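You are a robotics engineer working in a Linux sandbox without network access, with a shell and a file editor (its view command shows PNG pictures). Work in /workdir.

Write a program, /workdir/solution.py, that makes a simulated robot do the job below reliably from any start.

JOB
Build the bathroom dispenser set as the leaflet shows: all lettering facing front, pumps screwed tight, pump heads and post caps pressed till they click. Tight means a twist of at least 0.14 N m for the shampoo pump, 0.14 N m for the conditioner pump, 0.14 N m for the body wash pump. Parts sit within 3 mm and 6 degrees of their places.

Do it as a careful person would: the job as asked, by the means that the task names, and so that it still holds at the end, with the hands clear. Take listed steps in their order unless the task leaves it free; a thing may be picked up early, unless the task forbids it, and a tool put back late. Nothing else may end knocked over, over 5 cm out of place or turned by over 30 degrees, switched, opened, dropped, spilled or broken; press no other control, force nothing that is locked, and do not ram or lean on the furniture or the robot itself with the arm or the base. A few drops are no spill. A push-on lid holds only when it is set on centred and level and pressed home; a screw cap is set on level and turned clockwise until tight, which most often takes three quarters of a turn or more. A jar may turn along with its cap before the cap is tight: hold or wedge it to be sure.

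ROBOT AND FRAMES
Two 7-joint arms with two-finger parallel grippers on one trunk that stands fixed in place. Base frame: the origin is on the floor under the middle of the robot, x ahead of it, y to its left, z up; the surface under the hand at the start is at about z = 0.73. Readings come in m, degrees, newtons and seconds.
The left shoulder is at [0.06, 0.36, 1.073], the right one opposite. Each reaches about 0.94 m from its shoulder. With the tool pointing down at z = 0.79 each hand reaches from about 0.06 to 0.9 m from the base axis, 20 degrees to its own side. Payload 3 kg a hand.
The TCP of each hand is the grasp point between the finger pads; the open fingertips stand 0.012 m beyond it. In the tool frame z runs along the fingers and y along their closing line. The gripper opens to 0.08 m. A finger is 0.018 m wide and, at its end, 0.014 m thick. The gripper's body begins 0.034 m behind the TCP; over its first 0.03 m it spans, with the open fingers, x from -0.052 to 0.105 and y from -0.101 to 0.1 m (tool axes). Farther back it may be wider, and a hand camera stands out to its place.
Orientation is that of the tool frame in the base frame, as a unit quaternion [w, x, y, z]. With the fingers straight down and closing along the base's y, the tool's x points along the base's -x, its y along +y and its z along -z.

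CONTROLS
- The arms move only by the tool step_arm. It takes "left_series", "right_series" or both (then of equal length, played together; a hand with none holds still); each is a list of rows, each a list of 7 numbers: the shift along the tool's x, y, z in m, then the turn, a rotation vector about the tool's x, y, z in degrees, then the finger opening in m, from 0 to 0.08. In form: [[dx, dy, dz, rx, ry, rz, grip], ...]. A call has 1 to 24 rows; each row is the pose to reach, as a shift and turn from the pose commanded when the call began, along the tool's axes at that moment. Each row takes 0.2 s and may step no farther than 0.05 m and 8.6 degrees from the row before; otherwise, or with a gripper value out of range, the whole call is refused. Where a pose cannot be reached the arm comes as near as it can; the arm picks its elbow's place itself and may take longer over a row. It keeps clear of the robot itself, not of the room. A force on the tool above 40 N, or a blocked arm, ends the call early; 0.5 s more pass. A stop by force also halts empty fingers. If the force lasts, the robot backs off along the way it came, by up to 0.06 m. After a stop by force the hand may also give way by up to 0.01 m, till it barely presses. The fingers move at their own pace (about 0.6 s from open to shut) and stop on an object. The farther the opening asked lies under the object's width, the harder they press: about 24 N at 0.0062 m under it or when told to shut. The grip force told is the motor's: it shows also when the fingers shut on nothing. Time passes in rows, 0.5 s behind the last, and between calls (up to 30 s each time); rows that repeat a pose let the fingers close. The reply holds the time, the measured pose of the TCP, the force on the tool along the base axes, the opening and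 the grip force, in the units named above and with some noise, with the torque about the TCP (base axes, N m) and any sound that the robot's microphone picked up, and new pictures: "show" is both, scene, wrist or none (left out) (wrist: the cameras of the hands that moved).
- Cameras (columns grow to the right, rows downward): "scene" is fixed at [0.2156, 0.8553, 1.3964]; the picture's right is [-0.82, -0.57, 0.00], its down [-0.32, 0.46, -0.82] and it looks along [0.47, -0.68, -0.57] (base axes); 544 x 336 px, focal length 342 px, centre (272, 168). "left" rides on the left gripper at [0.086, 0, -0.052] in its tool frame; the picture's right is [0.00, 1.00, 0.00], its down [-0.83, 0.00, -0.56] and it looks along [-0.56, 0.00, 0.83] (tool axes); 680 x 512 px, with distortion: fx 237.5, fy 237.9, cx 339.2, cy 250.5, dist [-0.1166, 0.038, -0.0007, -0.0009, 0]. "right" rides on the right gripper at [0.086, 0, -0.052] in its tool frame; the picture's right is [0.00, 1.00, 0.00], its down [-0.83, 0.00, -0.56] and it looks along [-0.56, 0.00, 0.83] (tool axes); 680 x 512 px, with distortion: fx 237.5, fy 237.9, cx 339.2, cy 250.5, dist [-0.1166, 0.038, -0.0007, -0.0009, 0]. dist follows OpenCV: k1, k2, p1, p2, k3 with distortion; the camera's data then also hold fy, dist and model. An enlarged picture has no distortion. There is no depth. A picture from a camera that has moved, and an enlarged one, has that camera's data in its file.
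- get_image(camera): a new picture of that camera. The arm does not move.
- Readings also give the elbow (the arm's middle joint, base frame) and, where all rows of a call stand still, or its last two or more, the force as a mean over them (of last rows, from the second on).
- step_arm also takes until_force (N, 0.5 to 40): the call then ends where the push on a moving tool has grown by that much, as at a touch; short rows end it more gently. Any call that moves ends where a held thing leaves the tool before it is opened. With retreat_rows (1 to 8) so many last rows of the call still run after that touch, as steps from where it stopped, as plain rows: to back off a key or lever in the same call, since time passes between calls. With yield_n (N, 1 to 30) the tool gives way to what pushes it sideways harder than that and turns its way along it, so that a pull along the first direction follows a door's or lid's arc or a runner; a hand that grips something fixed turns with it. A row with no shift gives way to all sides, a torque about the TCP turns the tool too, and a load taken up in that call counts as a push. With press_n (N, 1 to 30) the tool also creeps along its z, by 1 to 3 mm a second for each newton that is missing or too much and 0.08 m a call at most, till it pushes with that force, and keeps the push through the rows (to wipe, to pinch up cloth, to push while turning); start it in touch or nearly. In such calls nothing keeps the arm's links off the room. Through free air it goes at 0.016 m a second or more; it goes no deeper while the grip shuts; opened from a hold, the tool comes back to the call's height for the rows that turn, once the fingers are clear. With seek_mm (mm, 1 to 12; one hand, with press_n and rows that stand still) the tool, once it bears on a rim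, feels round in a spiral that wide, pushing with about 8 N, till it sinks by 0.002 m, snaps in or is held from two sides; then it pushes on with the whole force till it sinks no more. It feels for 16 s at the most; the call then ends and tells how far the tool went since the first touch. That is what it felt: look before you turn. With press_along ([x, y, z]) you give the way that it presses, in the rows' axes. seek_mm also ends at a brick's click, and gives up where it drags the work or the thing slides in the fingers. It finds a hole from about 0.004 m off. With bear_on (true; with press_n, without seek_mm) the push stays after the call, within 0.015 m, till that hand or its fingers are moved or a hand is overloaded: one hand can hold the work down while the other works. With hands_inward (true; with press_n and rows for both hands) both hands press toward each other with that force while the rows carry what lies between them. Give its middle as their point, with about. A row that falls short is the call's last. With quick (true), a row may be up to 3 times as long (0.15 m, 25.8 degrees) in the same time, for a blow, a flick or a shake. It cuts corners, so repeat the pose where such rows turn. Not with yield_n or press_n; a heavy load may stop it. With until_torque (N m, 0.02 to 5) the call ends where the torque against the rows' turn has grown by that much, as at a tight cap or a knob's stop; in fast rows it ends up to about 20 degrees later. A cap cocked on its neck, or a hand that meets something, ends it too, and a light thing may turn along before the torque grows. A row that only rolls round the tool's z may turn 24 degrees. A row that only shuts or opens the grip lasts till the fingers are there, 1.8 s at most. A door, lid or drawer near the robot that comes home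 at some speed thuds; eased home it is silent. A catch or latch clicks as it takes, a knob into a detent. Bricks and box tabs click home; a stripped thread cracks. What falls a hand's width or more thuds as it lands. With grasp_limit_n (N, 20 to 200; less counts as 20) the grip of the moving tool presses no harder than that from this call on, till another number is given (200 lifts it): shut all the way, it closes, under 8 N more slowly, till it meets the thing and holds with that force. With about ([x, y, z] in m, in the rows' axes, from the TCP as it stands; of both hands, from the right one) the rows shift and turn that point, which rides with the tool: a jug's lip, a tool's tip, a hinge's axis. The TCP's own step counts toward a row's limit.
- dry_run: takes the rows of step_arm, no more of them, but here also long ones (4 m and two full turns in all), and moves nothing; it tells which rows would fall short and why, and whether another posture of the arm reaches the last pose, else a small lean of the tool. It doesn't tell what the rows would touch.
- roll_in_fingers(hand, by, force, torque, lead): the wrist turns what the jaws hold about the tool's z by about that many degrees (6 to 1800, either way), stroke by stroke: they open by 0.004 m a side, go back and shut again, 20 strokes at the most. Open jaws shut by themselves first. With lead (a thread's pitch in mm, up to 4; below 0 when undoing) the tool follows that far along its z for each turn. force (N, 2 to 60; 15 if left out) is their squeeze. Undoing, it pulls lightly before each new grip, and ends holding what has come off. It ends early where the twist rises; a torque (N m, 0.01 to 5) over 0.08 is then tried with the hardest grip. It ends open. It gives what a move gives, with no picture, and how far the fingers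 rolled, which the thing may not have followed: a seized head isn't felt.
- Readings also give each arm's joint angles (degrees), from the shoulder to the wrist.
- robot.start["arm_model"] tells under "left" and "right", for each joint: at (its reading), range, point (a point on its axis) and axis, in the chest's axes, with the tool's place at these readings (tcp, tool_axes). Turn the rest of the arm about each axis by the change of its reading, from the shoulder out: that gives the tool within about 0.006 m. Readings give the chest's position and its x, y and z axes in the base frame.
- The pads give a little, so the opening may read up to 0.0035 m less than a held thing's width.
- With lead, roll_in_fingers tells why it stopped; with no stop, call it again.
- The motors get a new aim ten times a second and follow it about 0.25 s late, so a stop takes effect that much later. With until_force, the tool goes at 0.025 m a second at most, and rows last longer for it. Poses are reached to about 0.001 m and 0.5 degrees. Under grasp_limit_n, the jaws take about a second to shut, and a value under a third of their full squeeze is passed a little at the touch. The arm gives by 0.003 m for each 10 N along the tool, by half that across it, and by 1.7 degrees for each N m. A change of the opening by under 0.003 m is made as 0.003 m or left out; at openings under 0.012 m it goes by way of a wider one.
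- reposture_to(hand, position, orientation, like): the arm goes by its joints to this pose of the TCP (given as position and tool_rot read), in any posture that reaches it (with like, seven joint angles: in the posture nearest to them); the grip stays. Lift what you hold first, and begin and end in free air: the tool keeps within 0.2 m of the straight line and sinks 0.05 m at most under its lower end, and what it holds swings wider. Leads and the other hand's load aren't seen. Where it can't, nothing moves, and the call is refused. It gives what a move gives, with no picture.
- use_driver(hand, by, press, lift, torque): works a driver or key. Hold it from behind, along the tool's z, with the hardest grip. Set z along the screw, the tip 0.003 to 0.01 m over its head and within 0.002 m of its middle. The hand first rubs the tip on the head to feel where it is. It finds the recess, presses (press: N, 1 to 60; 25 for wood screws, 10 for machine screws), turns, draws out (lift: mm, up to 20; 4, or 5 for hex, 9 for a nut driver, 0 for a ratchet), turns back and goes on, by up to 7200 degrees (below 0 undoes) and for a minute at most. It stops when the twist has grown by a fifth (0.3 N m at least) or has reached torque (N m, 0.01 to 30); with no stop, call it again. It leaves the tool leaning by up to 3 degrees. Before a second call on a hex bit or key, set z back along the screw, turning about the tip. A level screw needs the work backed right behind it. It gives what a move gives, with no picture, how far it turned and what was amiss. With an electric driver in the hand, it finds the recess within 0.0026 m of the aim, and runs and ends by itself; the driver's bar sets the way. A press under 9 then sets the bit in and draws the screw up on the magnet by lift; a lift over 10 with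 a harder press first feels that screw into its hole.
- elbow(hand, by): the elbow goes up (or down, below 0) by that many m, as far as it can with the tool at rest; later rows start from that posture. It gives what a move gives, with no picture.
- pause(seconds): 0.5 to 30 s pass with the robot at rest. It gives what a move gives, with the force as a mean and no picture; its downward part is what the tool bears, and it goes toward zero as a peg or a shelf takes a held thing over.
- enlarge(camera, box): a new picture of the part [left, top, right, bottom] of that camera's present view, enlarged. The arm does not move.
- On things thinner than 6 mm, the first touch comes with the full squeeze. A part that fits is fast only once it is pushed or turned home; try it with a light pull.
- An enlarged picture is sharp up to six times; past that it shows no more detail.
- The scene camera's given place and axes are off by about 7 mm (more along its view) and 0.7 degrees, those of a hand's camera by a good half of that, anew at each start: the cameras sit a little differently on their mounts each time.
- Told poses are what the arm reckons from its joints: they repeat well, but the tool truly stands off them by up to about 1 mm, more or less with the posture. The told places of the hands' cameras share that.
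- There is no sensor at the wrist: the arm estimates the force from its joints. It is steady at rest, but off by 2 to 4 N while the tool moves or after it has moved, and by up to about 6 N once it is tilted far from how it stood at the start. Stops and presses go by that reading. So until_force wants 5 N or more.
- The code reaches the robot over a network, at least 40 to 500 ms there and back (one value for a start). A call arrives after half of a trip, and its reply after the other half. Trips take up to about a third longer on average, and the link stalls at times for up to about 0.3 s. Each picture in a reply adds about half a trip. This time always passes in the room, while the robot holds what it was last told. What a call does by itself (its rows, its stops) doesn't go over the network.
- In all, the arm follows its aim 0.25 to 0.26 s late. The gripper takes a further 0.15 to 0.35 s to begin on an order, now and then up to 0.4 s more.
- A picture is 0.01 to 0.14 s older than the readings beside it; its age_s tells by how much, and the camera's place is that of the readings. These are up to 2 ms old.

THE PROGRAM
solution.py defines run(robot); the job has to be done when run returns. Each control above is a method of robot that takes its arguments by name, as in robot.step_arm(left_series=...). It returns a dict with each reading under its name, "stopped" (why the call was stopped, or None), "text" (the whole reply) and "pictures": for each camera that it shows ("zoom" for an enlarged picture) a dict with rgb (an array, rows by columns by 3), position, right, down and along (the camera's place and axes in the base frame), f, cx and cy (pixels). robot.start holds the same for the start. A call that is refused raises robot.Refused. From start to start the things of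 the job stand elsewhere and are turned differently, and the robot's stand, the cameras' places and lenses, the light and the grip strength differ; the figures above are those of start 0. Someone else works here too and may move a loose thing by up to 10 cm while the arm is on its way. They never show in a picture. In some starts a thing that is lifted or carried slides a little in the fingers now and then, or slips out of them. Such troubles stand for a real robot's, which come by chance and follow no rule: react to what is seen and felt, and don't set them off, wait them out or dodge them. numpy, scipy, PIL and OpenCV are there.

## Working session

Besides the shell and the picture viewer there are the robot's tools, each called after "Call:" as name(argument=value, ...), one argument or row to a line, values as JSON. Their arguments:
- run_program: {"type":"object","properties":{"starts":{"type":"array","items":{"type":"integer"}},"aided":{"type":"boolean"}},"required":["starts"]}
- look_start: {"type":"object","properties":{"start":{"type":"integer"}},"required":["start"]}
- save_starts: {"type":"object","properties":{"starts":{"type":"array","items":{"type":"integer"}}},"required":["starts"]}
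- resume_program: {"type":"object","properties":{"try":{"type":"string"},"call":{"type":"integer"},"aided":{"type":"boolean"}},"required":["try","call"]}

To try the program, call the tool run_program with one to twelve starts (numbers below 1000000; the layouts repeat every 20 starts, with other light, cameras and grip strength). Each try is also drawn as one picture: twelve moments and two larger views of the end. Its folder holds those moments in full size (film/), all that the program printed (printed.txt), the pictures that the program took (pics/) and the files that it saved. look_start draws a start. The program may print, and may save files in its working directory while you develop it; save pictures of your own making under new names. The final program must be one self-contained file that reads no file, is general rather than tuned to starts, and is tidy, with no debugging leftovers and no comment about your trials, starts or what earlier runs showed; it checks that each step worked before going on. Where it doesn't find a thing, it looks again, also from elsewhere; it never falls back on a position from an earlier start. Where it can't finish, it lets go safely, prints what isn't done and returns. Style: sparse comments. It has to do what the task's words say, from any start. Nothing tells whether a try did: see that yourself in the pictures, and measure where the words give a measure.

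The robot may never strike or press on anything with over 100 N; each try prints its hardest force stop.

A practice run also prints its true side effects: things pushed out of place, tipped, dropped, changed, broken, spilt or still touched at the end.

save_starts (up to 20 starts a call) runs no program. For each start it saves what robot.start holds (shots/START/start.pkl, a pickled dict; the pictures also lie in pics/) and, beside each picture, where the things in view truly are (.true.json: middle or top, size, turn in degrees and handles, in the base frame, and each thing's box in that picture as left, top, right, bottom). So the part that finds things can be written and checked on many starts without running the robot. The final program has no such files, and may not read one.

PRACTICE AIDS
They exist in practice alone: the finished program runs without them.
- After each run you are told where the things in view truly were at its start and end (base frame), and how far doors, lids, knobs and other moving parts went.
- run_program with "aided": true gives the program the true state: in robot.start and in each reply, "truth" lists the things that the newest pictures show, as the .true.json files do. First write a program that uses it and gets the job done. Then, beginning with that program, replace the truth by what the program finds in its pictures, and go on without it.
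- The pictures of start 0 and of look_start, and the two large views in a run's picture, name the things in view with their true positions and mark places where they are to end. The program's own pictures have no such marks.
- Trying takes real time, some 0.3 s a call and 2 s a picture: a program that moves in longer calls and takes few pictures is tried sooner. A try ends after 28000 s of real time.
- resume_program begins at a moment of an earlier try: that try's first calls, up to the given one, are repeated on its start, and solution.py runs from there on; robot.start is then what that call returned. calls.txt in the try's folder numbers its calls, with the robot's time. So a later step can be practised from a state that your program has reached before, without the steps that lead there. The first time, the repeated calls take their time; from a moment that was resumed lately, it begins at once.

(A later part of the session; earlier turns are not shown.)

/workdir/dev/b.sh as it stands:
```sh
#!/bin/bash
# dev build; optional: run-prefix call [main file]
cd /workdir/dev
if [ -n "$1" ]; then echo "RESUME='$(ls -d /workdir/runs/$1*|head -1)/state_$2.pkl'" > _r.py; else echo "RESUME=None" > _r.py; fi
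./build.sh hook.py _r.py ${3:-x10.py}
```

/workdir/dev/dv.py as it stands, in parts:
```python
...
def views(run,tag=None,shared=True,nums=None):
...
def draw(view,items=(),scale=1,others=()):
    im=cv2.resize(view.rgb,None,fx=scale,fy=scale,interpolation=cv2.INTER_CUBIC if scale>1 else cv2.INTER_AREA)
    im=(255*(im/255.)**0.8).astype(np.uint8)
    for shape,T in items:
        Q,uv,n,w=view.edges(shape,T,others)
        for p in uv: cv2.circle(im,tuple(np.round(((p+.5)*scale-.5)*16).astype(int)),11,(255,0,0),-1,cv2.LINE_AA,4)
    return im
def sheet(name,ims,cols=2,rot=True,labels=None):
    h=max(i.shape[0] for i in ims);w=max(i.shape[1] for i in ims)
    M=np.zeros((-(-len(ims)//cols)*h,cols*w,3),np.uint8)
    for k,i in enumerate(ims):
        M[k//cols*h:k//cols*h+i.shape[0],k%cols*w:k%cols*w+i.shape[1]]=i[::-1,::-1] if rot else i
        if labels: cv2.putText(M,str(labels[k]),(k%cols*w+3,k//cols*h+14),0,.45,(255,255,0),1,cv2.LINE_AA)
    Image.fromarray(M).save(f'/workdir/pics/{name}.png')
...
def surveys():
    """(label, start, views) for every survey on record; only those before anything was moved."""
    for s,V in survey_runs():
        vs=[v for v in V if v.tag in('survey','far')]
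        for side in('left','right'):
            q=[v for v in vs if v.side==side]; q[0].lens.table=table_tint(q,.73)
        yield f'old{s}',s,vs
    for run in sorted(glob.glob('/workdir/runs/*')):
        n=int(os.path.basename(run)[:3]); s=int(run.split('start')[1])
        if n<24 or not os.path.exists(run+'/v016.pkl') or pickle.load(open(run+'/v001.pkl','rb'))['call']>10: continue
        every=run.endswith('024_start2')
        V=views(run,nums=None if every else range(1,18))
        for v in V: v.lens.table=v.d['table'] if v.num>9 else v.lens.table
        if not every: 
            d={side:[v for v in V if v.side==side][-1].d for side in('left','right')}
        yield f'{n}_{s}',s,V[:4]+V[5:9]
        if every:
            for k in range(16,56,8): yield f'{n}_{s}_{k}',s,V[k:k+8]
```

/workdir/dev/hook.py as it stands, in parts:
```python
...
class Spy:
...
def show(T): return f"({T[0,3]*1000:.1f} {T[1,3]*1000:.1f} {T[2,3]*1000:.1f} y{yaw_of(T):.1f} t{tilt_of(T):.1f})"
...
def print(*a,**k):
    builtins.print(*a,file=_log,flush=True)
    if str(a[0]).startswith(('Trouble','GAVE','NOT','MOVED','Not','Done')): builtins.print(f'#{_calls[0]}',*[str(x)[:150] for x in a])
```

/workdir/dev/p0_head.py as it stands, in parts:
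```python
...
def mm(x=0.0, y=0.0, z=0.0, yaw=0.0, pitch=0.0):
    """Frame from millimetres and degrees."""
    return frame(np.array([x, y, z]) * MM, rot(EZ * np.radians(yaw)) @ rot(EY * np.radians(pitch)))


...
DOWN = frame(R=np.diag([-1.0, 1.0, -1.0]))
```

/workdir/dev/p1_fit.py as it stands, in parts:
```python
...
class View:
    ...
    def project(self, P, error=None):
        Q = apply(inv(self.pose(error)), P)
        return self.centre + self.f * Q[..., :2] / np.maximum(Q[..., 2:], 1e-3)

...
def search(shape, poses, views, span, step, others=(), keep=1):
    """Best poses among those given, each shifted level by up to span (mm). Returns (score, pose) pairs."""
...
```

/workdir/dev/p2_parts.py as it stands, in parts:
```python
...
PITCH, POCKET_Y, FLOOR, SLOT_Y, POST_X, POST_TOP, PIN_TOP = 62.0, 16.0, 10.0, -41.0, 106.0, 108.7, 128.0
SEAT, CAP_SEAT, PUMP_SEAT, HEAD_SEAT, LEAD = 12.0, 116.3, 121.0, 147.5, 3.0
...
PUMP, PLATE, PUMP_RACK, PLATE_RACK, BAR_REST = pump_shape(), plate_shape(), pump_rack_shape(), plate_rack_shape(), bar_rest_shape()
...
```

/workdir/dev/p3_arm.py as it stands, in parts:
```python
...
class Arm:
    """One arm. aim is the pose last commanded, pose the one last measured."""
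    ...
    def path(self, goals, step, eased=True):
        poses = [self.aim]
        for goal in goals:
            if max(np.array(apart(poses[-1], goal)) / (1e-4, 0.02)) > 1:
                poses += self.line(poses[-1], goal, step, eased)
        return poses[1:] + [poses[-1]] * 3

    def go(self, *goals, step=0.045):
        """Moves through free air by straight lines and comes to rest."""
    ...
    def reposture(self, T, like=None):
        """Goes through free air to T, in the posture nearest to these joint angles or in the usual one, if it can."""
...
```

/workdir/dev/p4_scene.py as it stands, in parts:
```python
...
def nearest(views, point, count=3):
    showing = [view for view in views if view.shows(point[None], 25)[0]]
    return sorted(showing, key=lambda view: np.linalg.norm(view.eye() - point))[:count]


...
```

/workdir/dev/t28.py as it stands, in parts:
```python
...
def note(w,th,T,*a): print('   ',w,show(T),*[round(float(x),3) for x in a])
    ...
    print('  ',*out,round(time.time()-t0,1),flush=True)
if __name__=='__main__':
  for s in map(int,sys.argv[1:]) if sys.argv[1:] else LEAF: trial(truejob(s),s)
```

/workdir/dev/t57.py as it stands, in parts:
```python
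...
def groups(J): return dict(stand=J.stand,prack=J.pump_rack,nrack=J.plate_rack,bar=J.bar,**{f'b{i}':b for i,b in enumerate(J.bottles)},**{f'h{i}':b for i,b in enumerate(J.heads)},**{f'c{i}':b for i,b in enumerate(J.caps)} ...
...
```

```bash
cd /workdir/dev; cat > x14.py <<'E'
def run(robot):
    robot=Spy(robot)
    for side in ('left','right'):
        a=Arm(robot,side); s=a.sign
        def say(w): builtins.print(side,w,np.round(a.joints).astype(int),show(a.pose),round(robot.t,1))
        def up(by=0.3):
            try:
                r=a.note(robot.elbow(hand=side,by=by)); say('elbow '+str({k:v for k,v in r.items() if k not in('text','pictures','truth') and not k.startswith(('left_','right_','chest'))})[:300])
            except robot.Refused as e: builtins.print('refused',e)
        work=lambda yaw,x=624,y=22,z=1000: mm(x,s*y,z,s*yaw)@DOWN
        a.go(work(-120)); say('work'); a.go(work(40)); say('rolled'); up(); up()
        a.go(work(-120)); say('rolled back'); a.go(work(40)); a.go(a.home); say('home'); up()
        a.go(work(-120)); say('work'); up(); a.go(work(40)); a.go(a.home); say('home')
        try: a.go(work(-40)); say('flipped?')
        except Trouble as t: say(str(t))
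        up(); a.reposture(a.aim); say('repostured')
        a.go(work(0,400,300,980)); say('near'); up(); a.go(work(0,400,300,900)); say('near low'); a.go(work(0,400,300,980),work(-40,600,-100)); say('far')
        a.go(a.home); say('home'); up()
E
./b.sh "" "" x14.py; grep -n -B6 -A3 "not gripped" ../runs/032_start13/log.txt | cut -c1-220; grep -n -B12 "no way" ../runs/032_start6/log.txt | cut -c1-200 | head -50;  grep -n -B22 "does not sit" ../runs/032_start2/log.txt | cut -c1-200
```

```text
2021 ../solution.py
346-  #482 v100 t1217 c132 pick body wash pump head (502.1 -265.2 730.7 y-100.0 t0.0) right 0.000 (0.0 0.0 17.0 y-90.0 t180.0) -67 
347-  #484 v100 t1227 c132 felt   0.7 left [0.4 0.5 0.6] 
348-  #485 v101 t1227 c132 sight body wash pump head (500.6 -265.7 730.7 y-98.0 t0.0) 0.666  | err 0.8 -0.0 0.9 y1.0 truetilt 0
349-  #486 v102 t1227 c132 sight body wash pump head (500.6 -265.7 730.7 y-97.9 t0.0) 0.596  | err 0.8 -0.0 0.9 y1.1 truetilt 0
350-  #487 v102 t1232 c133 felt   0.4 left [-0.5  0.4  0.6] 
351-  #488 v102 t1234 c133 gripped   0.000 29.200 
352:Trouble: the body wash pump head was not gripped.
353-  #490 v102 t1240 c133 felt   0.3 left [-0.3 -0.4 -0.2] 
354-  #513 v112 t1283 c136 found stand (539.5 -40.6 731.1 y-49.4 t0.0) 0.758  | err 0.5 -0.6 0.6 y0.6 truetilt 0
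355-  #513 v112 t1283 c138 cand pump rack (685.9 -275.7 730.7 y80.7 t0.0) 0.948 0.815 0.000 
163-  #230 v54 t586 c117 found stand (479.2 59.3 730.0 y-89.7 t0.0) 0.834  | err -0.8 -0.7 -0.5 y0.3 truetilt 0
164-  #230 v54 t586 c119 cand pump rack (629.6 -154.7 730.2 y92.2 t0.0) 0.624 0.836 0.000 
165-  #230 v54 t586 c120 cand plate rack (449.3 375.8 730.2 y83.0 t0.0) 0.672 0.923 0.000 
166-  #230 v54 t586 c121 cand shampoo pump head (466.3 -303.9 730.2 y-78.9 t0.0) 0.983 0.585 0.000 
167-  #230 v54 t586 c122 cand conditioner pump head (473.6 -168.3 730.2 y173.4 t0.0) 0.877 0.857 0.000 
168-  #230 v54 t586 c123 cand body wash pump head (502.2 -239.0 730.2 y-99.0 t0.0) 0.906 0.543 0.000 
169-  #230 v54 t586 c124 cand left post cap (457.9 -102.8 730.2 y20.3 t0.0) 0.705 0.863 0.000 
170-  #230 v54 t586 c124 cand left post cap (567.1 -150.0 730.2 y9.5 t0.0) 0.704 0.865 0.000 
171-  #230 v54 t586 c124 found left post cap (567.1 -150.0 730.2 y9.5 t0.0)  | err 0.1 0.0 0.7 y0.0 truetilt 0
172-  #230 v54 t586 c124 cand right post cap (457.9 -102.8 730.2 y20.3 t0.0) 0.705 0.863 0.000 
173-  #230 v54 t586 c124 found right post cap (457.9 -102.8 730.2 y20.3 t0.0)  | err -0.1 0.2 0.7 y-0.0 truetilt 0
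174-== state 230 before left post cap
175:Trouble: no way was found to bring the left post cap to its place.
176-  #231 v54 t620 c166 felt   0.3 left [-0.8 -1.2  0.4] 
177-  #253 v64 t661 c169 found stand (479.1 59.4 730.0 y-89.7 t0.0) 0.813  | err -0.9 -0.6 -0.5 y0.3 truetilt 0
178-  #253 v64 t661 c171 cand pump rack (629.5 -154.8 730.2 y92.3 t0.0) 0.627 0.835 0.000 
179-  #253 v64 t661 c172 cand plate rack (449.8 376.0 730.2 y82.9 t0.0) 0.660 0.885 0.000 
180-  #253 v64 t661 c173 cand shampoo pump head (466.3 -304.0 730.2 y-79.9 t0.0) 0.992 0.468 0.000 
181-  #253 v64 t661 c174 cand conditioner pump head (473.8 -168.2 730.2 y173.4 t0.0) 0.820 0.839 0.000 
182-  #253 v64 t661 c175 cand body wash pump head (503.3 -239.1 730.2 y-97.9 t0.0) 0.799 0.561 0.000 
183-  #253 v64 t661 c176 cand left post cap (566.9 -150.1 730.2 y-8.9 t0.0) 0.636 0.876 0.000 
184-  #253 v64 t661 c176 cand right post cap (457.8 -102.9 730.2 y34.5 t0.0) 0.610 0.878 0.000 
185-== state 253 before left post cap
186:Trouble: no way was found to bring the left post cap to its place.
387-  #536 v108 t1430 c126 felt   0.6 left [-2.3 -0.8 -1.7] 
388-  #537 v108 t1432 c126 bears   [-0.  -0.6 -0.2] [-2.3 -0.4 -1.5] 0 
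389-  #538 v108 t1434 c126 bears   [ 0.3 -0.6 -0.2] [-1.9 -0.3 -0.5] 0 
390-  #539 v108 t1435 c126 bears   [ 0.3 -0.4 -0.5] [-1.7 -0.4  0. ] 0 
391-  #540 v108 t1436 c126 bears   [ 0.5 -0.7 -0.4] [-2.4 -0.7  0.7] 0 
392-  #543 v109 t1440 c126 sight shampoo name plate (571.3 108.0 742.7 y-100.4 t7.0) 0.928 placed (0.5 0.1 -0.4 y0.1 t7.0)  | err 1.0 0.6 0.6 y-0.4 truetilt 10
393-  #546 v109 t1454 c126 felt   0.6 left [-2.9 -0.5 -1.1] 
394-  #547 v109 t1458 c126 felt   0.8 left [-1.2 -1.3 -0.9] 
395-  #550 v109 t1470 c127 felt   0.7 left [-2.3  1.4  0.8] 
396-  #551 v110 t1470 c127 sight shampoo name plate (570.5 108.0 742.8 y-100.5 t9.5) 0.930 placed (0.6 -0.7 -0.4 y0.1 t9.5)  | err 0.8 0.6 0.6 y-0.5 truetilt 10
397-  #554 v110 t1483 c127 felt   0.4 left [-2.3 -2.2  0.4] 
398-  #555 v110 t1487 c127 felt   0.8 left [-2.6 -0.7 -1.5] 
399-  #558 v110 t1499 c127 felt   0.1 left [-2.8  0.3 -1. ] 
400-  #559 v111 t1499 c128 sight shampoo name plate (571.1 108.2 742.6 y-100.5 t7.5) 0.929 placed (0.3 -0.1 -0.5 y0.1 t7.5)  | err 0.9 -0.2 0.5 y-0.5 truetilt 10
401-  #562 v111 t1513 c128 felt   0.4 left [-1.8 -0.9 -2.4] 
402-  #563 v111 t1516 c128 felt   0.6 left [-1.1 -0.7  0. ] 
403-  #566 v111 t1528 c128 felt   0.4 left [-4.2 -1.2 -1.3] 
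404-  #567 v112 t1528 c128 sight shampoo name plate (571.1 108.0 742.6 y-100.4 t7.5) 0.931 placed (0.5 -0.1 -0.6 y0.1 t7.5)  | err 0.9 -0.3 0.4 y-0.4 truetilt 9
405-  #570 v112 t1542 c129 felt   0.2 left [-2.8 -1.2 -1.2] 
406-  #571 v112 t1546 c129 felt   0.4 left [-2.5 -1.  -0.1] 
407-  #574 v112 t1558 c129 felt   0.7 left [-1.5 -2.1 -0.9] 
408-  #575 v113 t1558 c129 sight shampoo name plate (571.2 108.2 742.6 y-100.5 t7.2) 0.929 placed (0.3 -0.1 -0.5 y0.1 t7.2)  | err 0.9 -0.1 0.5 y-0.5 truetilt 10
409:Trouble: the shampoo name plate does not sit in its place.
```

Call:
run_program(
  starts=[2],
  aided=true,
)

```text
start 2: the program crashed; ended at 84 s after 28 calls; force stops 0; side effects: none; picture: runs/033_start2/film.png
truly, at the start (base frame, m): dispenser stand middle [0.622, 0.021, 0.794], turned -159.0 degrees; shampoo bottle middle [0.676, 0.456, 0.791], turned 9.0 degrees; shampoo name plate middle [0.504, 0.432, 0.748], turned -98.0 degrees; conditioner bottle middle [0.497, 0.161, 0.791], turned 43.0 degrees; conditioner name plate middle [0.493, 0.35, 0.748], turned -98.0 degrees; body wash bottle middle [0.821, 0.374, 0.791], turned -16.0 degrees; body wash name plate middle [0.515, 0.513, 0.748], turned -98.0 degrees; lock bar middle [0.592, 0.389, 0.746], turned -100.0 degrees; shampoo pump middle [0.694, -0.165, 0.806], turned -107.0 degrees; shampoo pump head middle [0.559, -0.323, 0.74], turned -114.0 degrees; conditioner pump middle [0.677, -0.221, 0.806], turned -107.0 degrees; conditioner pump head middle [0.473, -0.102, 0.74], turned -84.0 degrees; body wash pump middle [0.661, -0.276, 0.806], turned -107.0 degrees; body wash pump head middle [0.434, -0.204, 0.74], turned -169.0 degrees; post cap middle [0.55, -0.156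, 0.739], turned -106.0 degrees; post cap middle [0.547, -0.245, 0.739], turned -60.0 degrees
truly, at the end (base frame, m): dispenser stand middle [0.622, 0.021, 0.794], turned -159.0 degrees; shampoo bottle middle [0.676, 0.456, 0.791], turned 9.0 degrees; shampoo name plate middle [0.504, 0.432, 0.748], turned -98.0 degrees; conditioner bottle middle [0.497, 0.161, 0.791], turned 43.0 degrees; conditioner name plate middle [0.493, 0.35, 0.748], turned -98.0 degrees; body wash bottle middle [0.821, 0.374, 0.791], turned -16.0 degrees; body wash name plate middle [0.515, 0.513, 0.748], turned -98.0 degrees; lock bar middle [0.592, 0.389, 0.746], turned -100.0 degrees; shampoo pump middle [0.694, -0.165, 0.806], turned -107.0 degrees; shampoo pump head middle [0.559, -0.323, 0.74], turned -114.0 degrees; conditioner pump middle [0.677, -0.221, 0.806], turned -107.0 degrees; conditioner pump head middle [0.473, -0.102, 0.74], turned -84.0 degrees; body wash pump middle [0.661, -0.276, 0.806], turned -107.0 degrees; body wash pump head middle [0.434, -0.204, 0.74], turned -169.0 degrees; post cap middle [0.55, -0.156, 0.739], turned -106.0 degrees; post cap middle [0.547, -0.245, 0.739], turned -60.0 degrees
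 'row 1'} [34 22 -4 98  2 59 70] (623.7 21.6 1000.1 y-140.4 t179.7) 16.0
left elbow {'stopped': None, 'time_s': 17.1, 'left hand out of reach, approached as far as the arm can': 'row 1'} [34 22 -4 98  2 59 70] (623.7 21.6 1000.1 y-140.4 t179.7) 17.1
left rolled back [ 16  24  17  98  -8  60 -84] (624.1 21.9 1000.0 y60.0 t179.9) 25.5
left home [ 12 -30 -34 141 -18  66 -11] (430.1 539.5 1089.9 y-179.8 t179.8) 39.9
left elbow {'stopped': None, 'time_s': 41.2, 'left hand out of reach, approached as far as the arm can': 'row 1'} [  6 -28 -29 141 -14  65 -14] (430.2 539.5 1089.9 y-179.8 t179.8) 41.2
left work [ 39  23  -9  98   4  59 -91] (623.4 22.3 1000.1 y60.1 t179.9) 47.9
left elbow {'stopped': None, 'time_s': 49.0, 'left hand out of reach, approached as far as the arm can': 'row 1'} [ 39  23  -9  98   4  59 -91] (623.4 22.3 1000.1 y60.1 t179.9) 49.0
left home [ 34 -42 -51 139 -33  73   2] (429.7 539.9 1090.1 y180.0 t179.8) 63.4
left flipped? [ 66  28 -41  98  21  62 -22] (623.7 22.4 999.7 y140.0 t179.9) 69.5
left elbow {'stopped': None, 'time_s': 70.8, 'left hand out of reach, approached as far as the arm can': 'row 1'} [ 60  26 -33  98  16  61 -19] (623.7 22.3 1000.0 y140.0 t179.9) 70.8
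left repostured [31 23  0 98  0 59 -9] (624.2 21.9 999.7 y139.9 t179.9) 72.9
left near [ 18 -29  -8 162  -6  47  14] (400.5 300.0 979.8 y180.0 t179.8) 76.8
left elbow {'stopped': None, 'time_s': 77.9, 'left hand out of reach, approached as far as the arm can': 'row 1'} [ 18 -29  -8 162  -6  47  14] (400.5 300.0 979.8 y180.0 t179.8) 77.9
left near low [ 18 -16  -9 166  -5  30  14] (400.1 300.3 900.4 y180.0 t179.8) 79.9
Traceback (most recent call last):
  File "solution.py", line 2020, in run
    a.go(work(0,400,300,980)); say('near'); up(); a.go(work(0,400,300,900)); say('near low'); a.go(work(0,400,300,980),work(-40,600,-100)); say('far')
                                                                                              ~~~~^^^^^^^^^^^^^^^^^^^^^^^^^^^^^^^^^^^^^^^^
  File "solution.py", line 665, in go
    stopped = self.play(self.path(goals, step))
  File "solution.py", line 653, in play
    raise Trouble(f'the {self.side} arm fell short by {off / MM:.0f} mm and {turn:.0f} degrees')
<run_path>.Trouble: the left arm fell short by 23 mm and 2 degrees
```

```bash
cd /workdir/dev; cat sh.py; sed -n 352,366p ../runs/032_start13/log.txt | cut -c1-200 | grep -i "head"; sed -n 378,386p ../runs/032_start2/log.txt | cut -c1-200; sed -n 409,470p ../runs/032_start2/log.txt | grep -v "cand\|bears" | cut -c1-200; python3 sh.py ../runs/032_start2 109 110 111 113
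```

```text
from dv import *
run=sys.argv[1]; run=glob.glob(f'/workdir/runs/{run}*')[0]; nums=[int(a) for a in sys.argv[2:]]
V=views(run,nums=nums,shared=False); k=1 if len(V)<=4 else .7 if len(V)<=9 else .55
sheet('a',[draw(v,scale=k) for v in V],2 if len(V)<=4 else 3 if len(V)<=9 else 4,labels=[v.num for v in V])
Trouble: the body wash pump head was not gripped.
  #513 v112 t1283 c140 cand body wash pump head (462.2 -204.9 730.7 y-116.9 t0.0) 0.928 0.468 0.000 
  #513 v112 t1283 c140 found body wash pump head (462.2 -204.9 730.7 y-116.9 t0.0)  | err -0.4 -1.5 0.9 y-2.9 truetilt 0
== state 513 before body wash pump head
  #513 v112 t1283 c141 pick body wash pump head (462.2 -204.9 730.7 y-116.9 t0.0) left 0.052 (0.0 0.0 17.0 y-90.0 t180.0) 73 
  #517 v113 t1303 c141 sight body wash pump head (463.0 -203.2 730.7 y-112.6 t0.0) 0.509  | err 0.1 -0.7 0.9 y1.4 truetilt 0
  #518 v114 t1303 c141 sight body wash pump head (465.5 -204.9 730.7 y-114.0 t0.0) 0.398  | err 2.6 -2.1 0.9 y-0.0 truetilt 0
  #525 v105 t1392 c122 pick shampoo name plate (505.0 432.2 734.6 y-97.4 t0.0) left 0.150 (-0.0 -4.7 34.3 y-90.0 t157.0) 25 
  #527 v105 t1402 c122 felt   1.2 left [-2.5 -1.6 -1.5] 
  #528 v106 t1402 c122 sight shampoo name plate (504.8 432.1 734.3 y-97.8 t0.0) 0.934  | err 0.8 0.1 0.3 y0.2 truetilt 0
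  #529 v106 t1407 c122 felt   1.4 left [-3.1 -1.1 -0.5] 
  #530 v106 t1409 c122 gripped   49.000 27.700 
  #533 v106 t1424 c122 felt   0.6 left [-2.2 -1.7 -2.1] 
  #534 v107 t1424 c126 holdfits   0.90/0.2 0.90/0.2 0.72/0.1 0.75/11.9 0.62/8.8 0.80/9.3 
  #534 v107 t1424 c126 sight shampoo name plate (571.1 106.7 763.3 y-100.7 t0.3) 0.901 hold (0.9 0.0 0.4 y-0.2 t0.0)  | err 1.2 -0.2 0.3 y-0.7 truetilt 0
  #535 v108 t1424 c126 sight stand (600.2 40.0 731.1 y-100.6 t0.0) 0.722  | err 0.2 0.0 0.6 y-0.6 truetilt 0
Trouble: the shampoo name plate does not sit in its place.
  #576 v113 t1562 c129 felt   0.9 left [-3.2 -2.  -1.1] 
  #599 v123 t1609 c133 found stand (600.6 40.0 731.1 y-100.3 t0.0) 0.765  | err 0.6 0.0 0.6 y-0.3 truetilt 0
== state 599 before shampoo name plate
  #599 v123 t1609 c137 pick shampoo name plate (571.2 108.1 742.6 y-100.3 t7.2) left 0.200 (-0.0 -6.0 33.7 y-90.0 t150.0) 63 
  #601 v123 t1625 c137 felt   0.5 left [-2.4 -1.9  1.6] 
  #602 v124 t1625 c138 sight shampoo name plate (571.4 107.8 742.5 y-100.4 t7.2) 0.928  | err 1.2 -0.6 0.4 y-0.4 truetilt 10
  #603 v124 t1630 c138 felt   0.3 left [-1.4 -1.2 -0.1] 
  #604 v124 t1632 c138 gripped   49.000 28.400 
  #607 v124 t1645 c138 felt   0.1 left [-3.3 -1.  -0.4] 
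  #608 v125 t1645 c140 holdfits   0.93/0.0 0.93/0.0 0.93/0.0 0.87/2.3 0.91/2.2 0.90/2.1 
  #608 v125 t1645 c140 sight shampoo name plate (571.2 108.4 762.8 y-100.2 t0.3) 0.932 hold (0.0 -0.0 0.4 y-0.0 t0.0)  | err 1.3 0.3 0.8 y-0.2 truetilt 3
  #609 v126 t1645 c140 sight stand (599.9 40.3 731.0 y-100.5 t0.0) 0.717  | err -0.1 0.3 0.5 y-0.5 truetilt 0
  #610 v127 t1645 c140 sight stand (599.8 40.3 730.9 y-100.6 t0.0) 0.769  | err -0.2 0.3 0.4 y-0.6 truetilt 0
  #611 v127 t1651 c140 felt   0.7 left [-3.3 -2.7 -1.5] 
  #618 v128 t1661 c141 sight shampoo name plate (570.7 108.9 742.5 y-100.5 t0.4) 0.933 placed (-0.1 -0.2 -0.4 y0.1 t0.4)  | err 0.8 -0.1 0.5 y-0.5 truetilt 0
== state 618 before body wash name plate
  #621 v128 t1673 c141 felt   0.3 left [-3.9 -3.1 -0.7] 
  #622 v129 t1673 c142 sight body wash name plate (515.8 513.8 734.5 y-97.8 t0.0) 0.887  | err 0.8 0.8 0.5 y0.2 truetilt 0
  #622 v129 t1673 c142 face body wash name plate (515.8 513.8 734.5 y-97.8 t0.0) 0.158 4315.745 
  #622 v129 t1673 c142 pick body wash name plate (515.8 513.8 734.5 y-97.8 t0.0) left 0.000 (-0.0 -5.3 34.1 y-90.0 t154.0) 13 
  #624 v129 t1683 c142 felt   0.3 left [-2.  -1.7 -1.1] 
  #625 v130 t1683 c142 sight body wash name plate (515.4 513.6 734.2 y-97.9 t0.0) 0.887  | err 0.4 0.6 0.2 y0.1 truetilt 0
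  #626 v130 t1688 c142 felt   1.0 left [-2.4 -0.7 -1.2] 
  #627 v130 t1690 c142 gripped   49.000 28.100 
  #631 v130 t1709 c143 felt   0.5 left [-3.9 -2.1  0.3] 
  #632 v131 t1709 c146 holdfits   0.92/0.0 0.92/0.0 0.92/0.0 0.89/2.3 0.92/0.6 0.74/2.5 
  #632 v131 t1709 c146 sight body wash name plate (547.9 -12.4 762.3 y-100.5 t0.1) 0.920 hold (-0.7 0.0 0.2 y0.0 t0.0)  | err 0.9 -0.3 0.3 y-0.5 truetilt 0
  #633 v132 t1709 c146 sight stand (599.8 40.0 731.2 y-100.5 t0.0) 0.661  | err -0.2 0.0 0.7 y-0.5 truetilt 0
  #634 v133 t1709 c147 sight stand (599.9 39.8 731.1 y-100.4 t0.0) 0.746  | err -0.1 -0.2 0.6 y-0.4 truetilt 0
  #635 v133 t1717 c147 felt   0.6 left [-3.9 -2.   0.9] 
  #642 v134 t1726 c147 sight body wash name plate (548.4 -14.0 742.5 y-100.5 t0.7) 0.929 placed (0.2 0.1 -0.6 y-0.1 t0.7)  | err 0.3 0.1 0.5 y-0.5 truetilt 0
== state 642 before conditioner name plate
  #645 v134 t1739 c148 felt   0.3 left [-2.8 -2.2 -1.1] 
  #646 v135 t1739 c149 sight conditioner name plate (493.3 352.5 734.7 y-98.9 t0.0) 0.683  | err 0.3 2.5 0.7 y-0.9 truetilt 0
  #646 v135 t1739 c149 face conditioner name plate (493.3 352.5 734.7 y-98.9 t0.0) 0.116 3130.640 
  #646 v135 t1739 c149 pick conditioner name plate (493.3 352.5 734.7 y-98.9 t0.0) left 1.000 (-0.0 -5.3 34.1 y-90.0 t154.0) 35 
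      #648 reposture_to {} stopped: None {}
  #650 v135 t1755 c149 felt   0.8 left [-2.6 -1.9  1. ] 
  #651 v136 t1755 c149 sight conditioner name plate (492.3 351.0 734.6 y-97.8 t0.0) 0.794  | err -0.7 1.0 0.6 y0.2 truetilt 0
  #652 v136 t1760 c149 felt   0.4 left [-2.2 -0.6 -0.3] 
  #653 v136 t1762 c149 gripped   49.000 27.800 
  #659 v136 t1784 c150 felt   0.3 left [-2.4  0.2 -0.3] 
  #660 v137 t1784 c153 holdfits   0.75/0.1 0.75/0.1 0.46/0.0 0.81/5.5 0.78/0.4 0.46/0.3 
  #660 v137 t1784 c153 sight conditioner name plate (559.9 47.6 762.2 y-100.5 t0.3) 0.778 hold (-0.0 0.3 -0.1 y-0.0 t0.4)  | err -0.1 0.6 0.2 y-0.5 truetilt 0
  #661 v138 t1784 c153 sight stand (599.8 40.2 731.5 y-100.5 t0.0) 0.702  | err -0.2 0.2 1.0 y-0.5 truetilt 0
  #662 v139 t1784 c154 sight stand (599.8 40.2 731.5 y-100.5 t0.0) 0.703  | err -0.2 0.2 1.0 y-0.5 truetilt 0
  #663 v139 t1792 c154 felt   0.8 left [-2.7 -0.6 -0.2] 
  #668 v140 t1798 c154 sight conditioner name plate (559.2 47.1 743.2 y-100.9 t0.4) 0.822 placed (0.7 -0.2 -0.3 y-0.3 t0.4)  | err 0.1 0.1 1.2 y0.1 truetilt 0
  #669 v141 t1798 c154 sight shampoo name plate (570.3 107.8 743.3 y-100.3 t1.8) 0.852 placed (0.9 -0.4 -0.2 y0.3 t1.8)  | err -0.1 -1.1 1.3 y-0.3 truetilt 0
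```

View /workdir/pics/a.png

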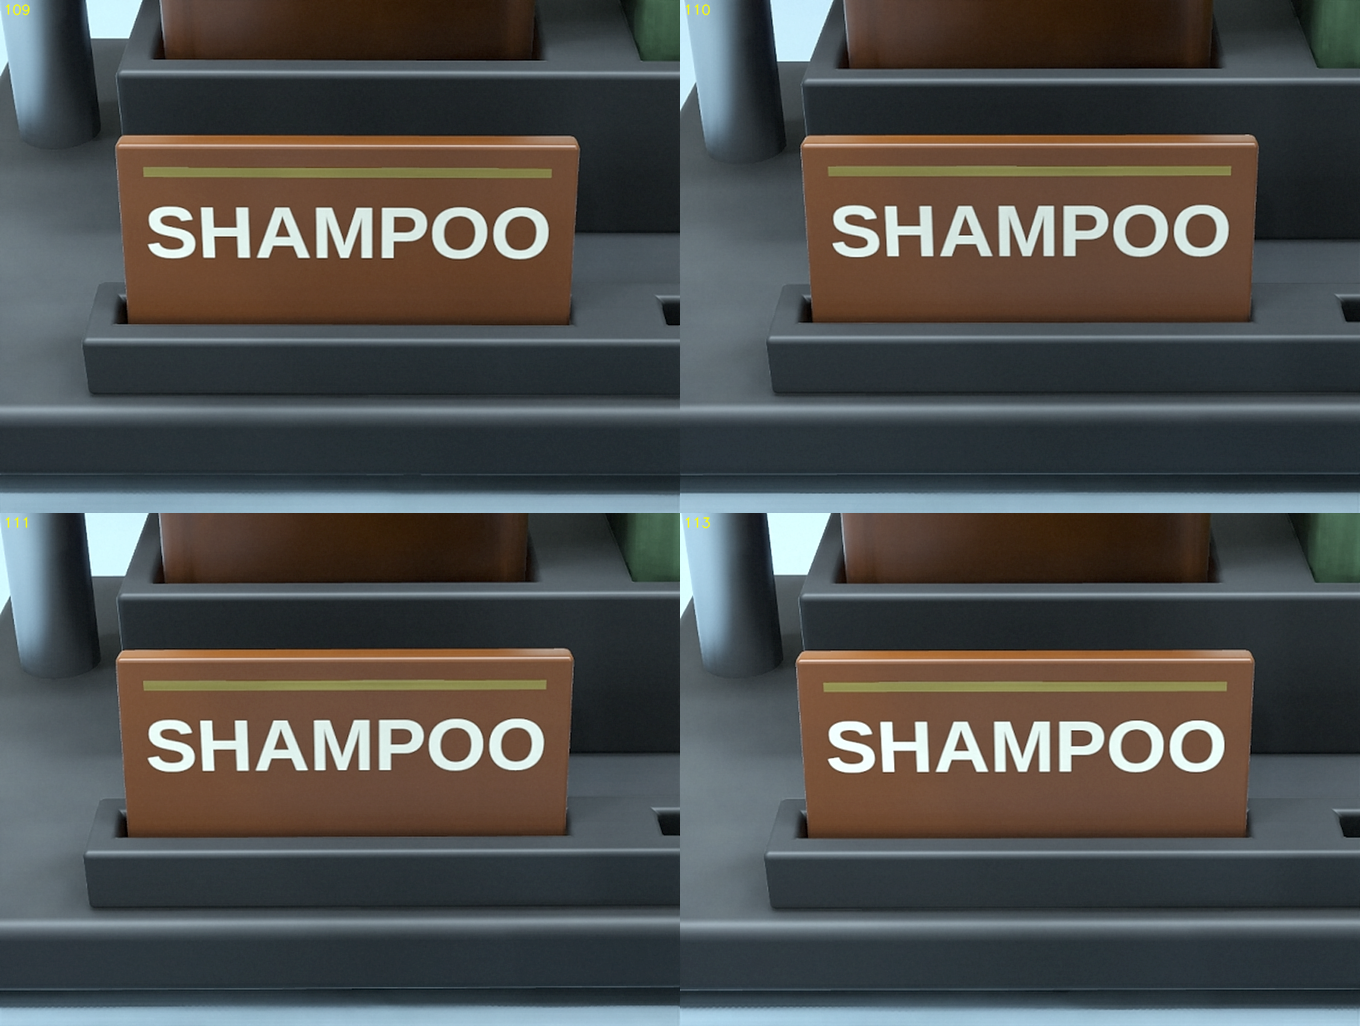

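```bash
cd /workdir; for f in runs/0{25,26,27,30,31,32}*/log.txt; do grep "name plate.*placed" $f | sed -E 's/.*sight (.)[a-z ]* name plate.*placed \(([^)]*)\).*truetilt ([0-9]+)/\1 \2 T\3/' | awk -v f=$f '{s=s" | "$1" "$3" "$6" "$7; if (substr($7,2)+0>3||substr($6,2)+0>4) bad=1} END{if(bad) print f,s}'; done 2>/dev/null; ls dev/x1[123].py; cat dev/x12.py | head -50
```

```text
runs/026_start0/log.txt  | s 0.8 t11.0 T0 | s -0.2 t0.5 T0 | b -0.2 t0.3 T0 | c -0.2 t1.1 T0 | s -0.1 t0.3 T0 | b -0.1 t0.6 T0
runs/027_start1/log.txt  | s -0.0 t0.7 T0 | b 0.1 t0.4 T0 | c -0.0 t0.3 T0 | s -0.5 t0.2 T0 | b 0.9 t5.3 T0 | b 0.9 t4.3 T0 | b 0.9 t4.6 T0 | b 0.9 t4.7 T0 | b 0.9 t4.1 T0
runs/027_start8/log.txt  | s 0.6 t6.4 T6 | s -0.2 t0.4 T0 | b 0.2 t0.2 T0 | c 0.6 t10.6 T0 | c 0.7 t4.4 T0 | c 0.8 t4.0 T0 | s -0.3 t0.6 T0 | b -0.2 t0.5 T0
runs/032_start12/log.txt  | s -0.2 t0.3 T0 | b 0.3 t0.9 T0 | c -0.2 t0.7 T0 | s -0.4 t0.2 T0 | b -0.0 t4.9 T6 | b -0.1 t0.3 T0
runs/032_start13/log.txt  | s -0.1 t0.2 T0 | b -0.0 t0.1 T0 | c 0.6 t10.5 T0 | c -0.2 t0.7 T0 | s 0.8 t11.3 T0 | s -0.2 t1.5 T0 | b -0.1 t0.3 T0
runs/032_start2/log.txt  | s 0.1 t7.0 T10 | s -0.7 t9.5 T10 | s -0.1 t7.5 T10 | s -0.1 t7.5 T9 | s -0.1 t7.2 T10 | s -0.2 t0.4 T0 | b 0.1 t0.7 T0 | c -0.2 t0.4 T0 | s -0.4 t1.8 T0 | b 0.8 t4.7 T0 | b -0.2 t1.1 T0
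runs/032_start6/log.txt  | s -0.2 t0.5 T0 | b -0.1 t0.4 T0 | c 0.1 t1.7 T0 | s 0.6 t10.4 T0 | s 0.7 t11.1 T0 | s -0.2 t1.0 T0 | b -0.3 t0.5 T0
dev/x11.py
dev/x12.py
dev/x13.py
def pump_truth(arm):
    arm.look(box=[200,200,480,410])
    t=[t for t in ROBOT[0].seen if t['name']=='shampoo pump' or t['name']=='shampoo bottle' or t['name']=='dispenser stand']
    return [(t['name'][-5:],t['centre'][2],t['yaw']) for t in t]
def run(robot):
    robot=Spy(robot)
    J=load_state(robot,RESUME); arm=J.arms[0]; arm.rest(); arm.resync(); arm.opening=0
    T=arm.aim
    arm.grip(0.037)
    back=T@mm(yaw=-abs(arm.roll(T))-140)
    arm.go(raised(T,0.02)); print(show(arm.pose),show(arm.aim)); arm.go(raised(back,0.02)); print(show(arm.pose),show(arm.aim));back=raised(back,-0.003); arm.go(back); print(show(arm.pose),show(arm.aim),show(T))
    arm.grip(0)
    y0=arm.roll(arm.pose); step=5; n=0
    for k in range(100):
        if arm.roll(arm.aim)<-150: break
        arm.play([arm.aim@mm(yaw=step)]*3)
        if arm.torque[2]>0.2 or k>=24: step=2
        if step==2: n+=1
        print(k,f'aim {arm.roll(arm.aim)-y0:.1f} pose {arm.roll(arm.pose)-y0:.1f} z {arm.pose[2,3]*1000:.1f}',round(arm.torque[2],2),np.round(arm.force,1),arm.joints[6],pump_truth(arm) if k%4==0 or step==2 else '')
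        if n>45: break
```

```bash
cd /workdir/dev; cat > t61.py <<'E'
from dv import *
import re
def cases():
    out=[]
    for f in sorted(glob.glob('/workdir/runs/0[23][0-9]*/log.txt')):
        run=os.path.dirname(f); stand=None; want=[]
        if int(os.path.basename(run)[:3])<26 or not os.path.exists(run+'/v001.pkl'): continue
        for l in open(f):
            m=re.search(r'v(\d+) .*(?:sight|found) stand \(([-\d.]+) ([-\d.]+) ([-\d.]+) y([-\d.]+) t[\d.]+\) ([\d.]+)',l)
            if m: stand=mm(*map(float,m.groups()[1:5]))
            m=re.search(r'v(\d+) .*sight (\w+)[ \w]* name plate .* placed \([^)]*t([\d.]+)\).*truetilt (\d+)',l)
            if m and stand is not None: want.append((int(m[1]),'scb'.index(m[2][0]),stand,float(m[3]),int(m[4])))
        if want:
            V={v.num:v for v in views(run,nums=[w[0] for w in want],shared=False)}
            out+=[(os.path.basename(run),V[w[0]],*w) for w in want if w[0] in V]
    return out
if __name__=='__main__':
    C=cases(); pickle.dump([(r,v.d,v.rgb,*w) for r,v,*w in C],open('/tmp/plates.pkl','wb')); print(len(C))
    sel=[c for c in C if c[5]>4 or c[6]>2]
    ims=[]
    for r,v,n,k,S,t,T in sel[:16]:
        P=S@mm((k-1)*PITCH,SLOT_Y,SEAT); ims.append(draw(v,[(PLATE,P)],.55))
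    sheet('a',ims,4,labels=[f'{c[0]} {c[2]} fit{c[5]} true{c[6]}' for c in sel])
E
python3 t61.py
```

```text
86
```

View /workdir/pics/a.png

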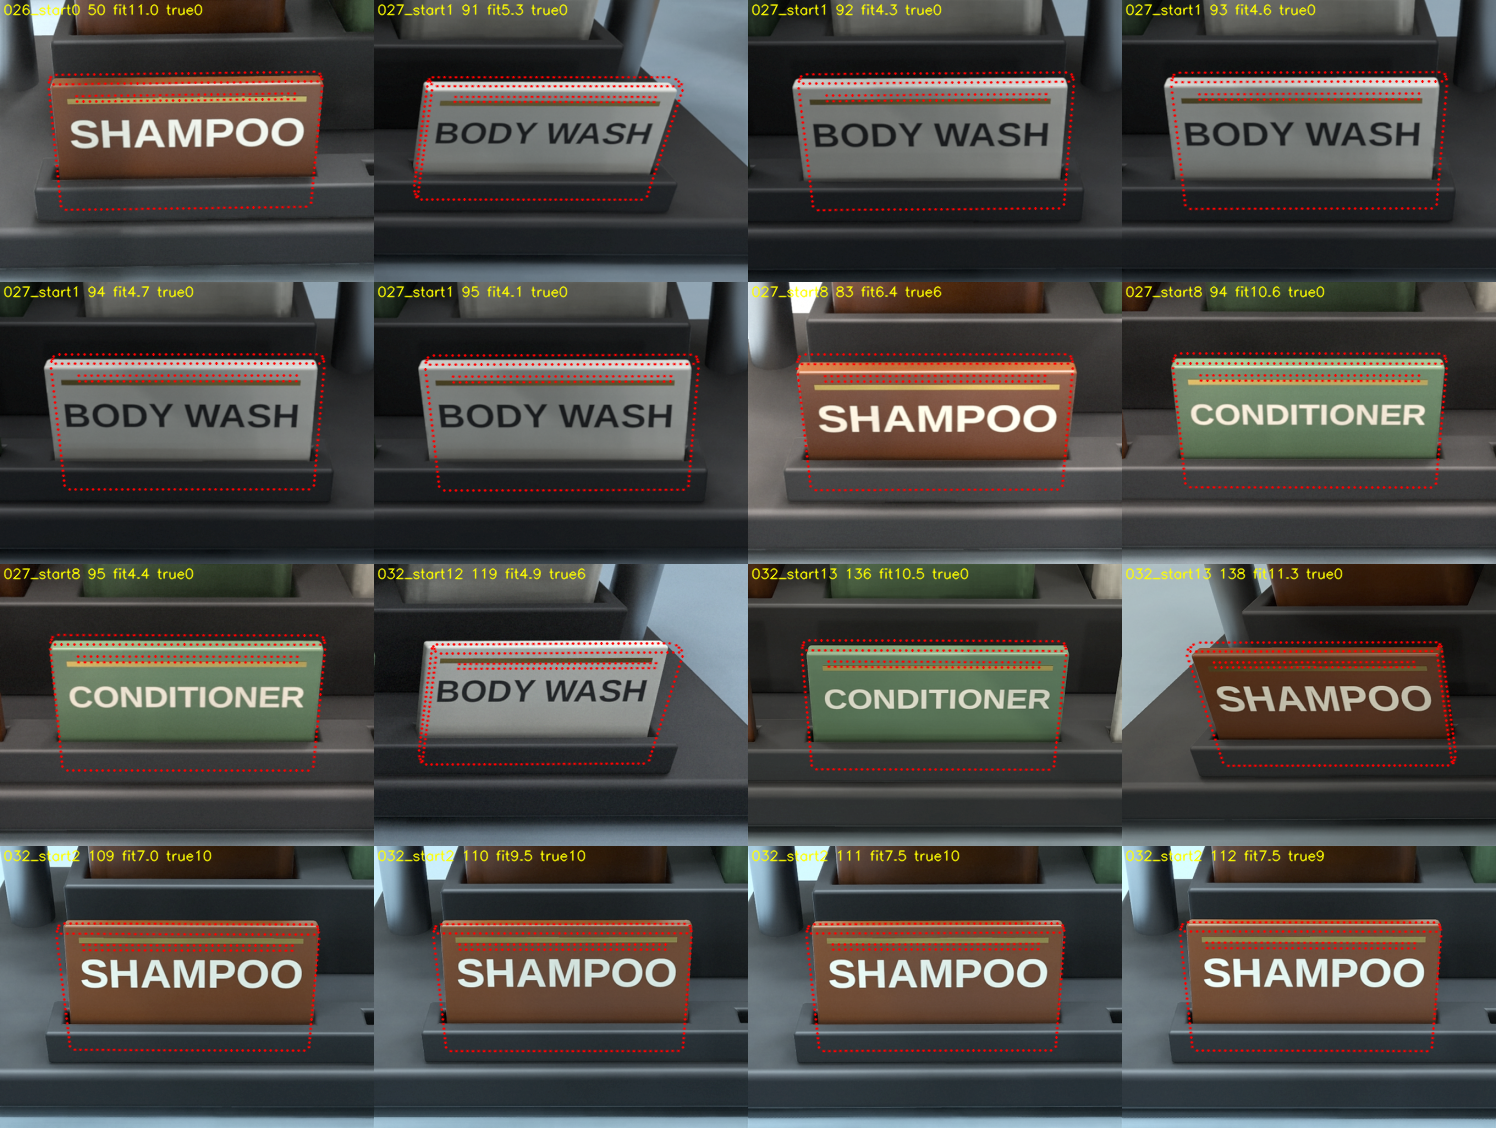

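```bash
cd /workdir; grep -h "head.*\(placed\|hold \)" runs/032_start12/log.txt | cut -c1-220; grep -h "head.*placed" runs/032_*/log.txt runs/027*/log.txt| sed -E 's/.*sight (.).* ([0-9.]+) placed \(.* y([-0-9.]+) t.*err.* y([-0-9.]+) true.*/\1 \2 \3 \4/' | awk '{printf "%s %s m%s t%.1f | ",$1,$2,$3,$3-$4} END{print ""}'; grep -n -B1 -A22 "pick shampoo pump head" runs/032_start12/log.txt | cut -c1-200
```

```text
  #398 v83 t1385 c99 sight shampoo pump head (634.2 162.8 901.3 y-126.6 t0.3) 0.528 hold (-0.1 0.0 0.6 y0.3 t0.0)  | err -0.4 0.9 0.4 y-4.6 truetilt 0
  #412 v86 t1415 c100 sight shampoo pump head (634.9 163.0 878.7 y-124.7 t0.0) 0.718 placed (-0.9 -0.1 0.3 y2.4 t0.0)  | err 0.1 0.7 0.9 y-1.7 truetilt 0
  #424 v88 t1465 c104 sight conditioner pump head (595.9 113.0 900.8 y-126.7 t0.5) 0.725 hold (-0.4 -0.0 0.4 y0.2 t0.7)  | err -0.6 0.0 1.1 y0.3 truetilt 0
  #437 v91 t1494 c104 sight conditioner pump head (597.9 112.1 878.8 y-126.7 t0.0) 0.817 placed (0.3 1.0 0.7 y0.5 t0.0)  | err 0.3 -0.8 1.0 y1.3 truetilt 1
  #448 v94 t1536 c109 sight body wash pump head (558.9 63.2 900.5 y-126.6 t0.1) 0.737 hold (0.2 0.0 0.3 y0.1 t0.0)  | err -0.7 0.3 0.7 y0.4 truetilt 0
  #461 v97 t1567 c109 sight body wash pump head (560.2 63.6 879.2 y-126.7 t0.0) 0.782 placed (-0.6 0.2 1.1 y0.4 t0.0)  | err -0.4 -0.3 0.4 y1.3 truetilt 0
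s 0.843 m-1.3 t-1.8 | c 0.739 m-0.1 t-0.7 | b 0.698 m-0.6 t-0.8 | s 0.718 m2.4 t4.1 | c 0.817 m0.5 t-0.8 | b 0.782 m0.4 t-0.9 | s 0.814 m-0.2 t-1.3 | c 0.764 m-0.2 t-0.3 | b 0.730 m-0.3 t-1.3 | s 0.833 m0.6 t-0.1 | c 0.758 m0.6 t0.9 | b 0.710 m-0.4 t-1.0 | s 0.686 m0.2 t0.5 | c 0.782 m-0.0 t-0.4 | b 0.716 m-0.1 t0.5 | s 0.820 m-0.5 t-1.7 | c 0.769 m0.2 t-0.7 | b 0.660 m0.6 t-0.7 | s 0.699 m-0.1 t-1.4 | c 0.787 m-0.1 t-0.4 | b 0.719 m-0.7 t-1.3 | s 0.838 m-1.3 t-0.9 | c 0.753 m0.1 t-0.9 | b 0.735 m-0.6 t-1.0 | s 0.771 m0.1 t0.3 | c 0.752 m0.5 t0.1 | b 0.747 m1.3 t0.1 | s 0.742 m0.5 t-1.1 | c 0.769 m-0.5 t-1.0 | b 0.788 m0.8 t-1.0 | s 0.811 m1.6 t1.9 | c 0.730 m0.5 t1.0 | b 0.667 m-0.4 t-1.1 | s 0.771 m0.0 t-1.0 | c 0.780 m1.5 t1.1 | b 0.690 m0.1 t1.1 | s 0.838 m1.6 t1.1 | c 0.855 m0.1 t-0.1 | b 0.763 m-0.1 t-0.8 | s 0.844 m0.1 t-1.1 | c 0.740 m-0.1 t-1.1 | b 0.772 m0.7 t-1.1 | s 0.744 m-1.2 t-1.1 | c 0.753 m-1.2 t-0.1 | b 0.741 m-0.6 t0.6 | 
276-== state 388 before shampoo pump head
277:  #388 v81 t1347 c97 pick shampoo pump head (555.8 -279.8 730.5 y-122.8 t0.0) right 0.570 (0.0 0.0 17.0 y-90.0 t180.0) -87 
278-  #391 v81 t1365 c97 felt   0.5 left [-0.4  0.5  2.1] 
279-  #392 v82 t1365 c97 sight shampoo pump head (555.9 -279.2 730.4 y-124.0 t0.0) 0.740  | err 0.0 0.4 0.6 y-1.0 truetilt 0
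280-  #393 v82 t1372 c97 felt   1.1 left [-0.9  1.5  3.6] 
281-  #394 v82 t1375 c97 gripped   22.600 39.900 
282-  #398 v83 t1385 c99 holdfits   0.51/0.3 0.53/0.3 0.51/0.3 0.62/9.1 0.58/11.9 0.61/9.0 
283-  #398 v83 t1385 c99 sight shampoo pump head (634.2 162.8 901.3 y-126.6 t0.3) 0.528 hold (-0.1 0.0 0.6 y0.3 t0.0)  | err -0.4 0.9 0.4 y-4.6 truetilt 0
284-  #399 v84 t1385 c99 sight stand (584.3 122.4 730.9 y-127.1 t0.0) 0.873  | err -0.7 0.4 0.4 y-0.1 truetilt 0
285-  #400 v85 t1385 c99 sight shampoo pump (634.5 162.5 851.8 y-127.1 t0.0) 0.802  | err -0.5 0.5 -0.5 y-0.0 truetilt 0
286-  #401 v85 t1394 c99 felt   0.6 left [0.  0.1 1.5] 
287-  #402 v85 t1396 c99 bears   [-0.3  0.   0.2] [-0.4  0.4  2. ] 0 
288-  #403 v85 t1398 c99 bears   [-0.3 -0.1  0.3] [-0.3 -0.3  2.8] 0 
289-  #404 v85 t1400 c99 bears   [-0.2  0.1  1.1] [-0.2 -0.4  4.5] 0 
290-  #405 v85 t1402 c99 pressed   902.0 [-0.5 -0.9  7.7]  
291-  #406 v85 t1404 c99 pressed   900.5 [-0.3 -0.7 10. ]  
292-  #407 v85 t1406 c99 pressed   899.6 [-1.1 -0.6 13. ]  
293-      #408 step_arm {} stopped: None {'heard': 'snap'}
294-  #408 v85 t1408 c99 pressed   895.2 [-0.9  0.1 11.5] snap 
295-  #412 v86 t1415 c100 sight shampoo pump head (634.9 163.0 878.7 y-124.7 t0.0) 0.718 placed (-0.9 -0.1 0.3 y2.4 t0.0)  | err 0.1 0.7 0.9 y-1.7 truetilt 0
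296-== state 412 before conditioner pump head
297-  #412 v86 t1415 c100 pick conditioner pump head (562.0 -78.0 730.5 y-9.1 t0.0) left 0.184 (0.0 0.0 17.0 y-118.0 t180.0) 139 
298-  #417 v86 t1444 c101 felt   1.7 left [-0.4  1.4  2. ] 
299-  #418 v87 t1444 c101 sight conditioner pump head (561.9 -78.3 730.3 y-8.9 t0.0) 0.722  | err 0.0 -0.1 0.5 y0.1 truetilt 0
```

```bash
cd /workdir/dev; grep -n "found stand" ../runs/032_start1[067]/log.txt | cut -c1-110 | awk '{print $1,$2,$3}' | tr '\n' ';'; cat > t62.py <<'E'
from dv import *
ims=[]
for run,nums,c in (('032_start16',range(47,57),(.416,.281,.774)),('032_start17',range(24,34),(.648,.09,.767)),('032_start10',range(43,53),(.656,-.08,.754))):
    V=views('/workdir/runs/'+run,nums=nums)
    for v in nearest(V,np.array(c),4):
        u=v.project(np.array(c)).astype(int); im=cv2.copyMakeBorder(draw(v),130,130,130,130,cv2.BORDER_CONSTANT)[u[1]:u[1]+260,u[0]:u[0]+260]
        ims.append(cv2.resize(im,None,fx=1.3,fy=1.3,interpolation=cv2.INTER_CUBIC))
sheet('a',ims,4)
E
python3 t62.py
```

```text
../runs/032_start10/log.txt:4: #24 v12;../runs/032_start10/log.txt:74: #120 v37;../runs/032_start10/log.txt:118: #182 v52;../runs/032_start10/log.txt:139: #205 v62;../runs/032_start10/log.txt:158: #229 v72;../runs/032_start10/log.txt:179: #253 v82;../runs/032_start10/log.txt:197: #276 v92;../runs/032_start16/log.txt:4: #25 v12;../runs/032_start16/log.txt:58: #89 v33;../runs/032_start16/log.txt:136: #193 v56;../runs/032_start16/log.txt:137: #193 v56;../runs/032_start16/log.txt:163: #221 v68;../runs/032_start16/log.txt:164: #221 v68;../runs/032_start16/log.txt:187: #247 v80;../runs/032_start16/log.txt:188: #247 v80;../runs/032_start16/log.txt:213: #274 v92;../runs/032_start16/log.txt:214: #274 v92;../runs/032_start16/log.txt:238: #300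 v104;../runs/032_start16/log.txt:239: #300 v104;../runs/032_start17/log.txt:4: #24 v12;../runs/032_start17/log.txt:55: #97 v33;../runs/032_start17/log.txt:69: #119 v43;../runs/032_start17/log.txt:85: #142 v53;../runs/032_start17/log.txt:103: #165 v63;../runs/032_start17/log.txt:120: #188 v73;../runs/032_start17/log.txt:135: #210 v83;../runs/032_start17/log.txt:155: #234 v93;../runs/032_start17/log.txt:172: #256 v103;../runs/032_start17/log.txt:189: #279 v113;../runs/032_start17/log.txt:208: #302 v123;../runs/032_start17/log.txt:223: #325 v133;../runs/032_start17/log.txt:241: #347 v143;../runs/032_start17/log.txt:262: #371 v153;
```

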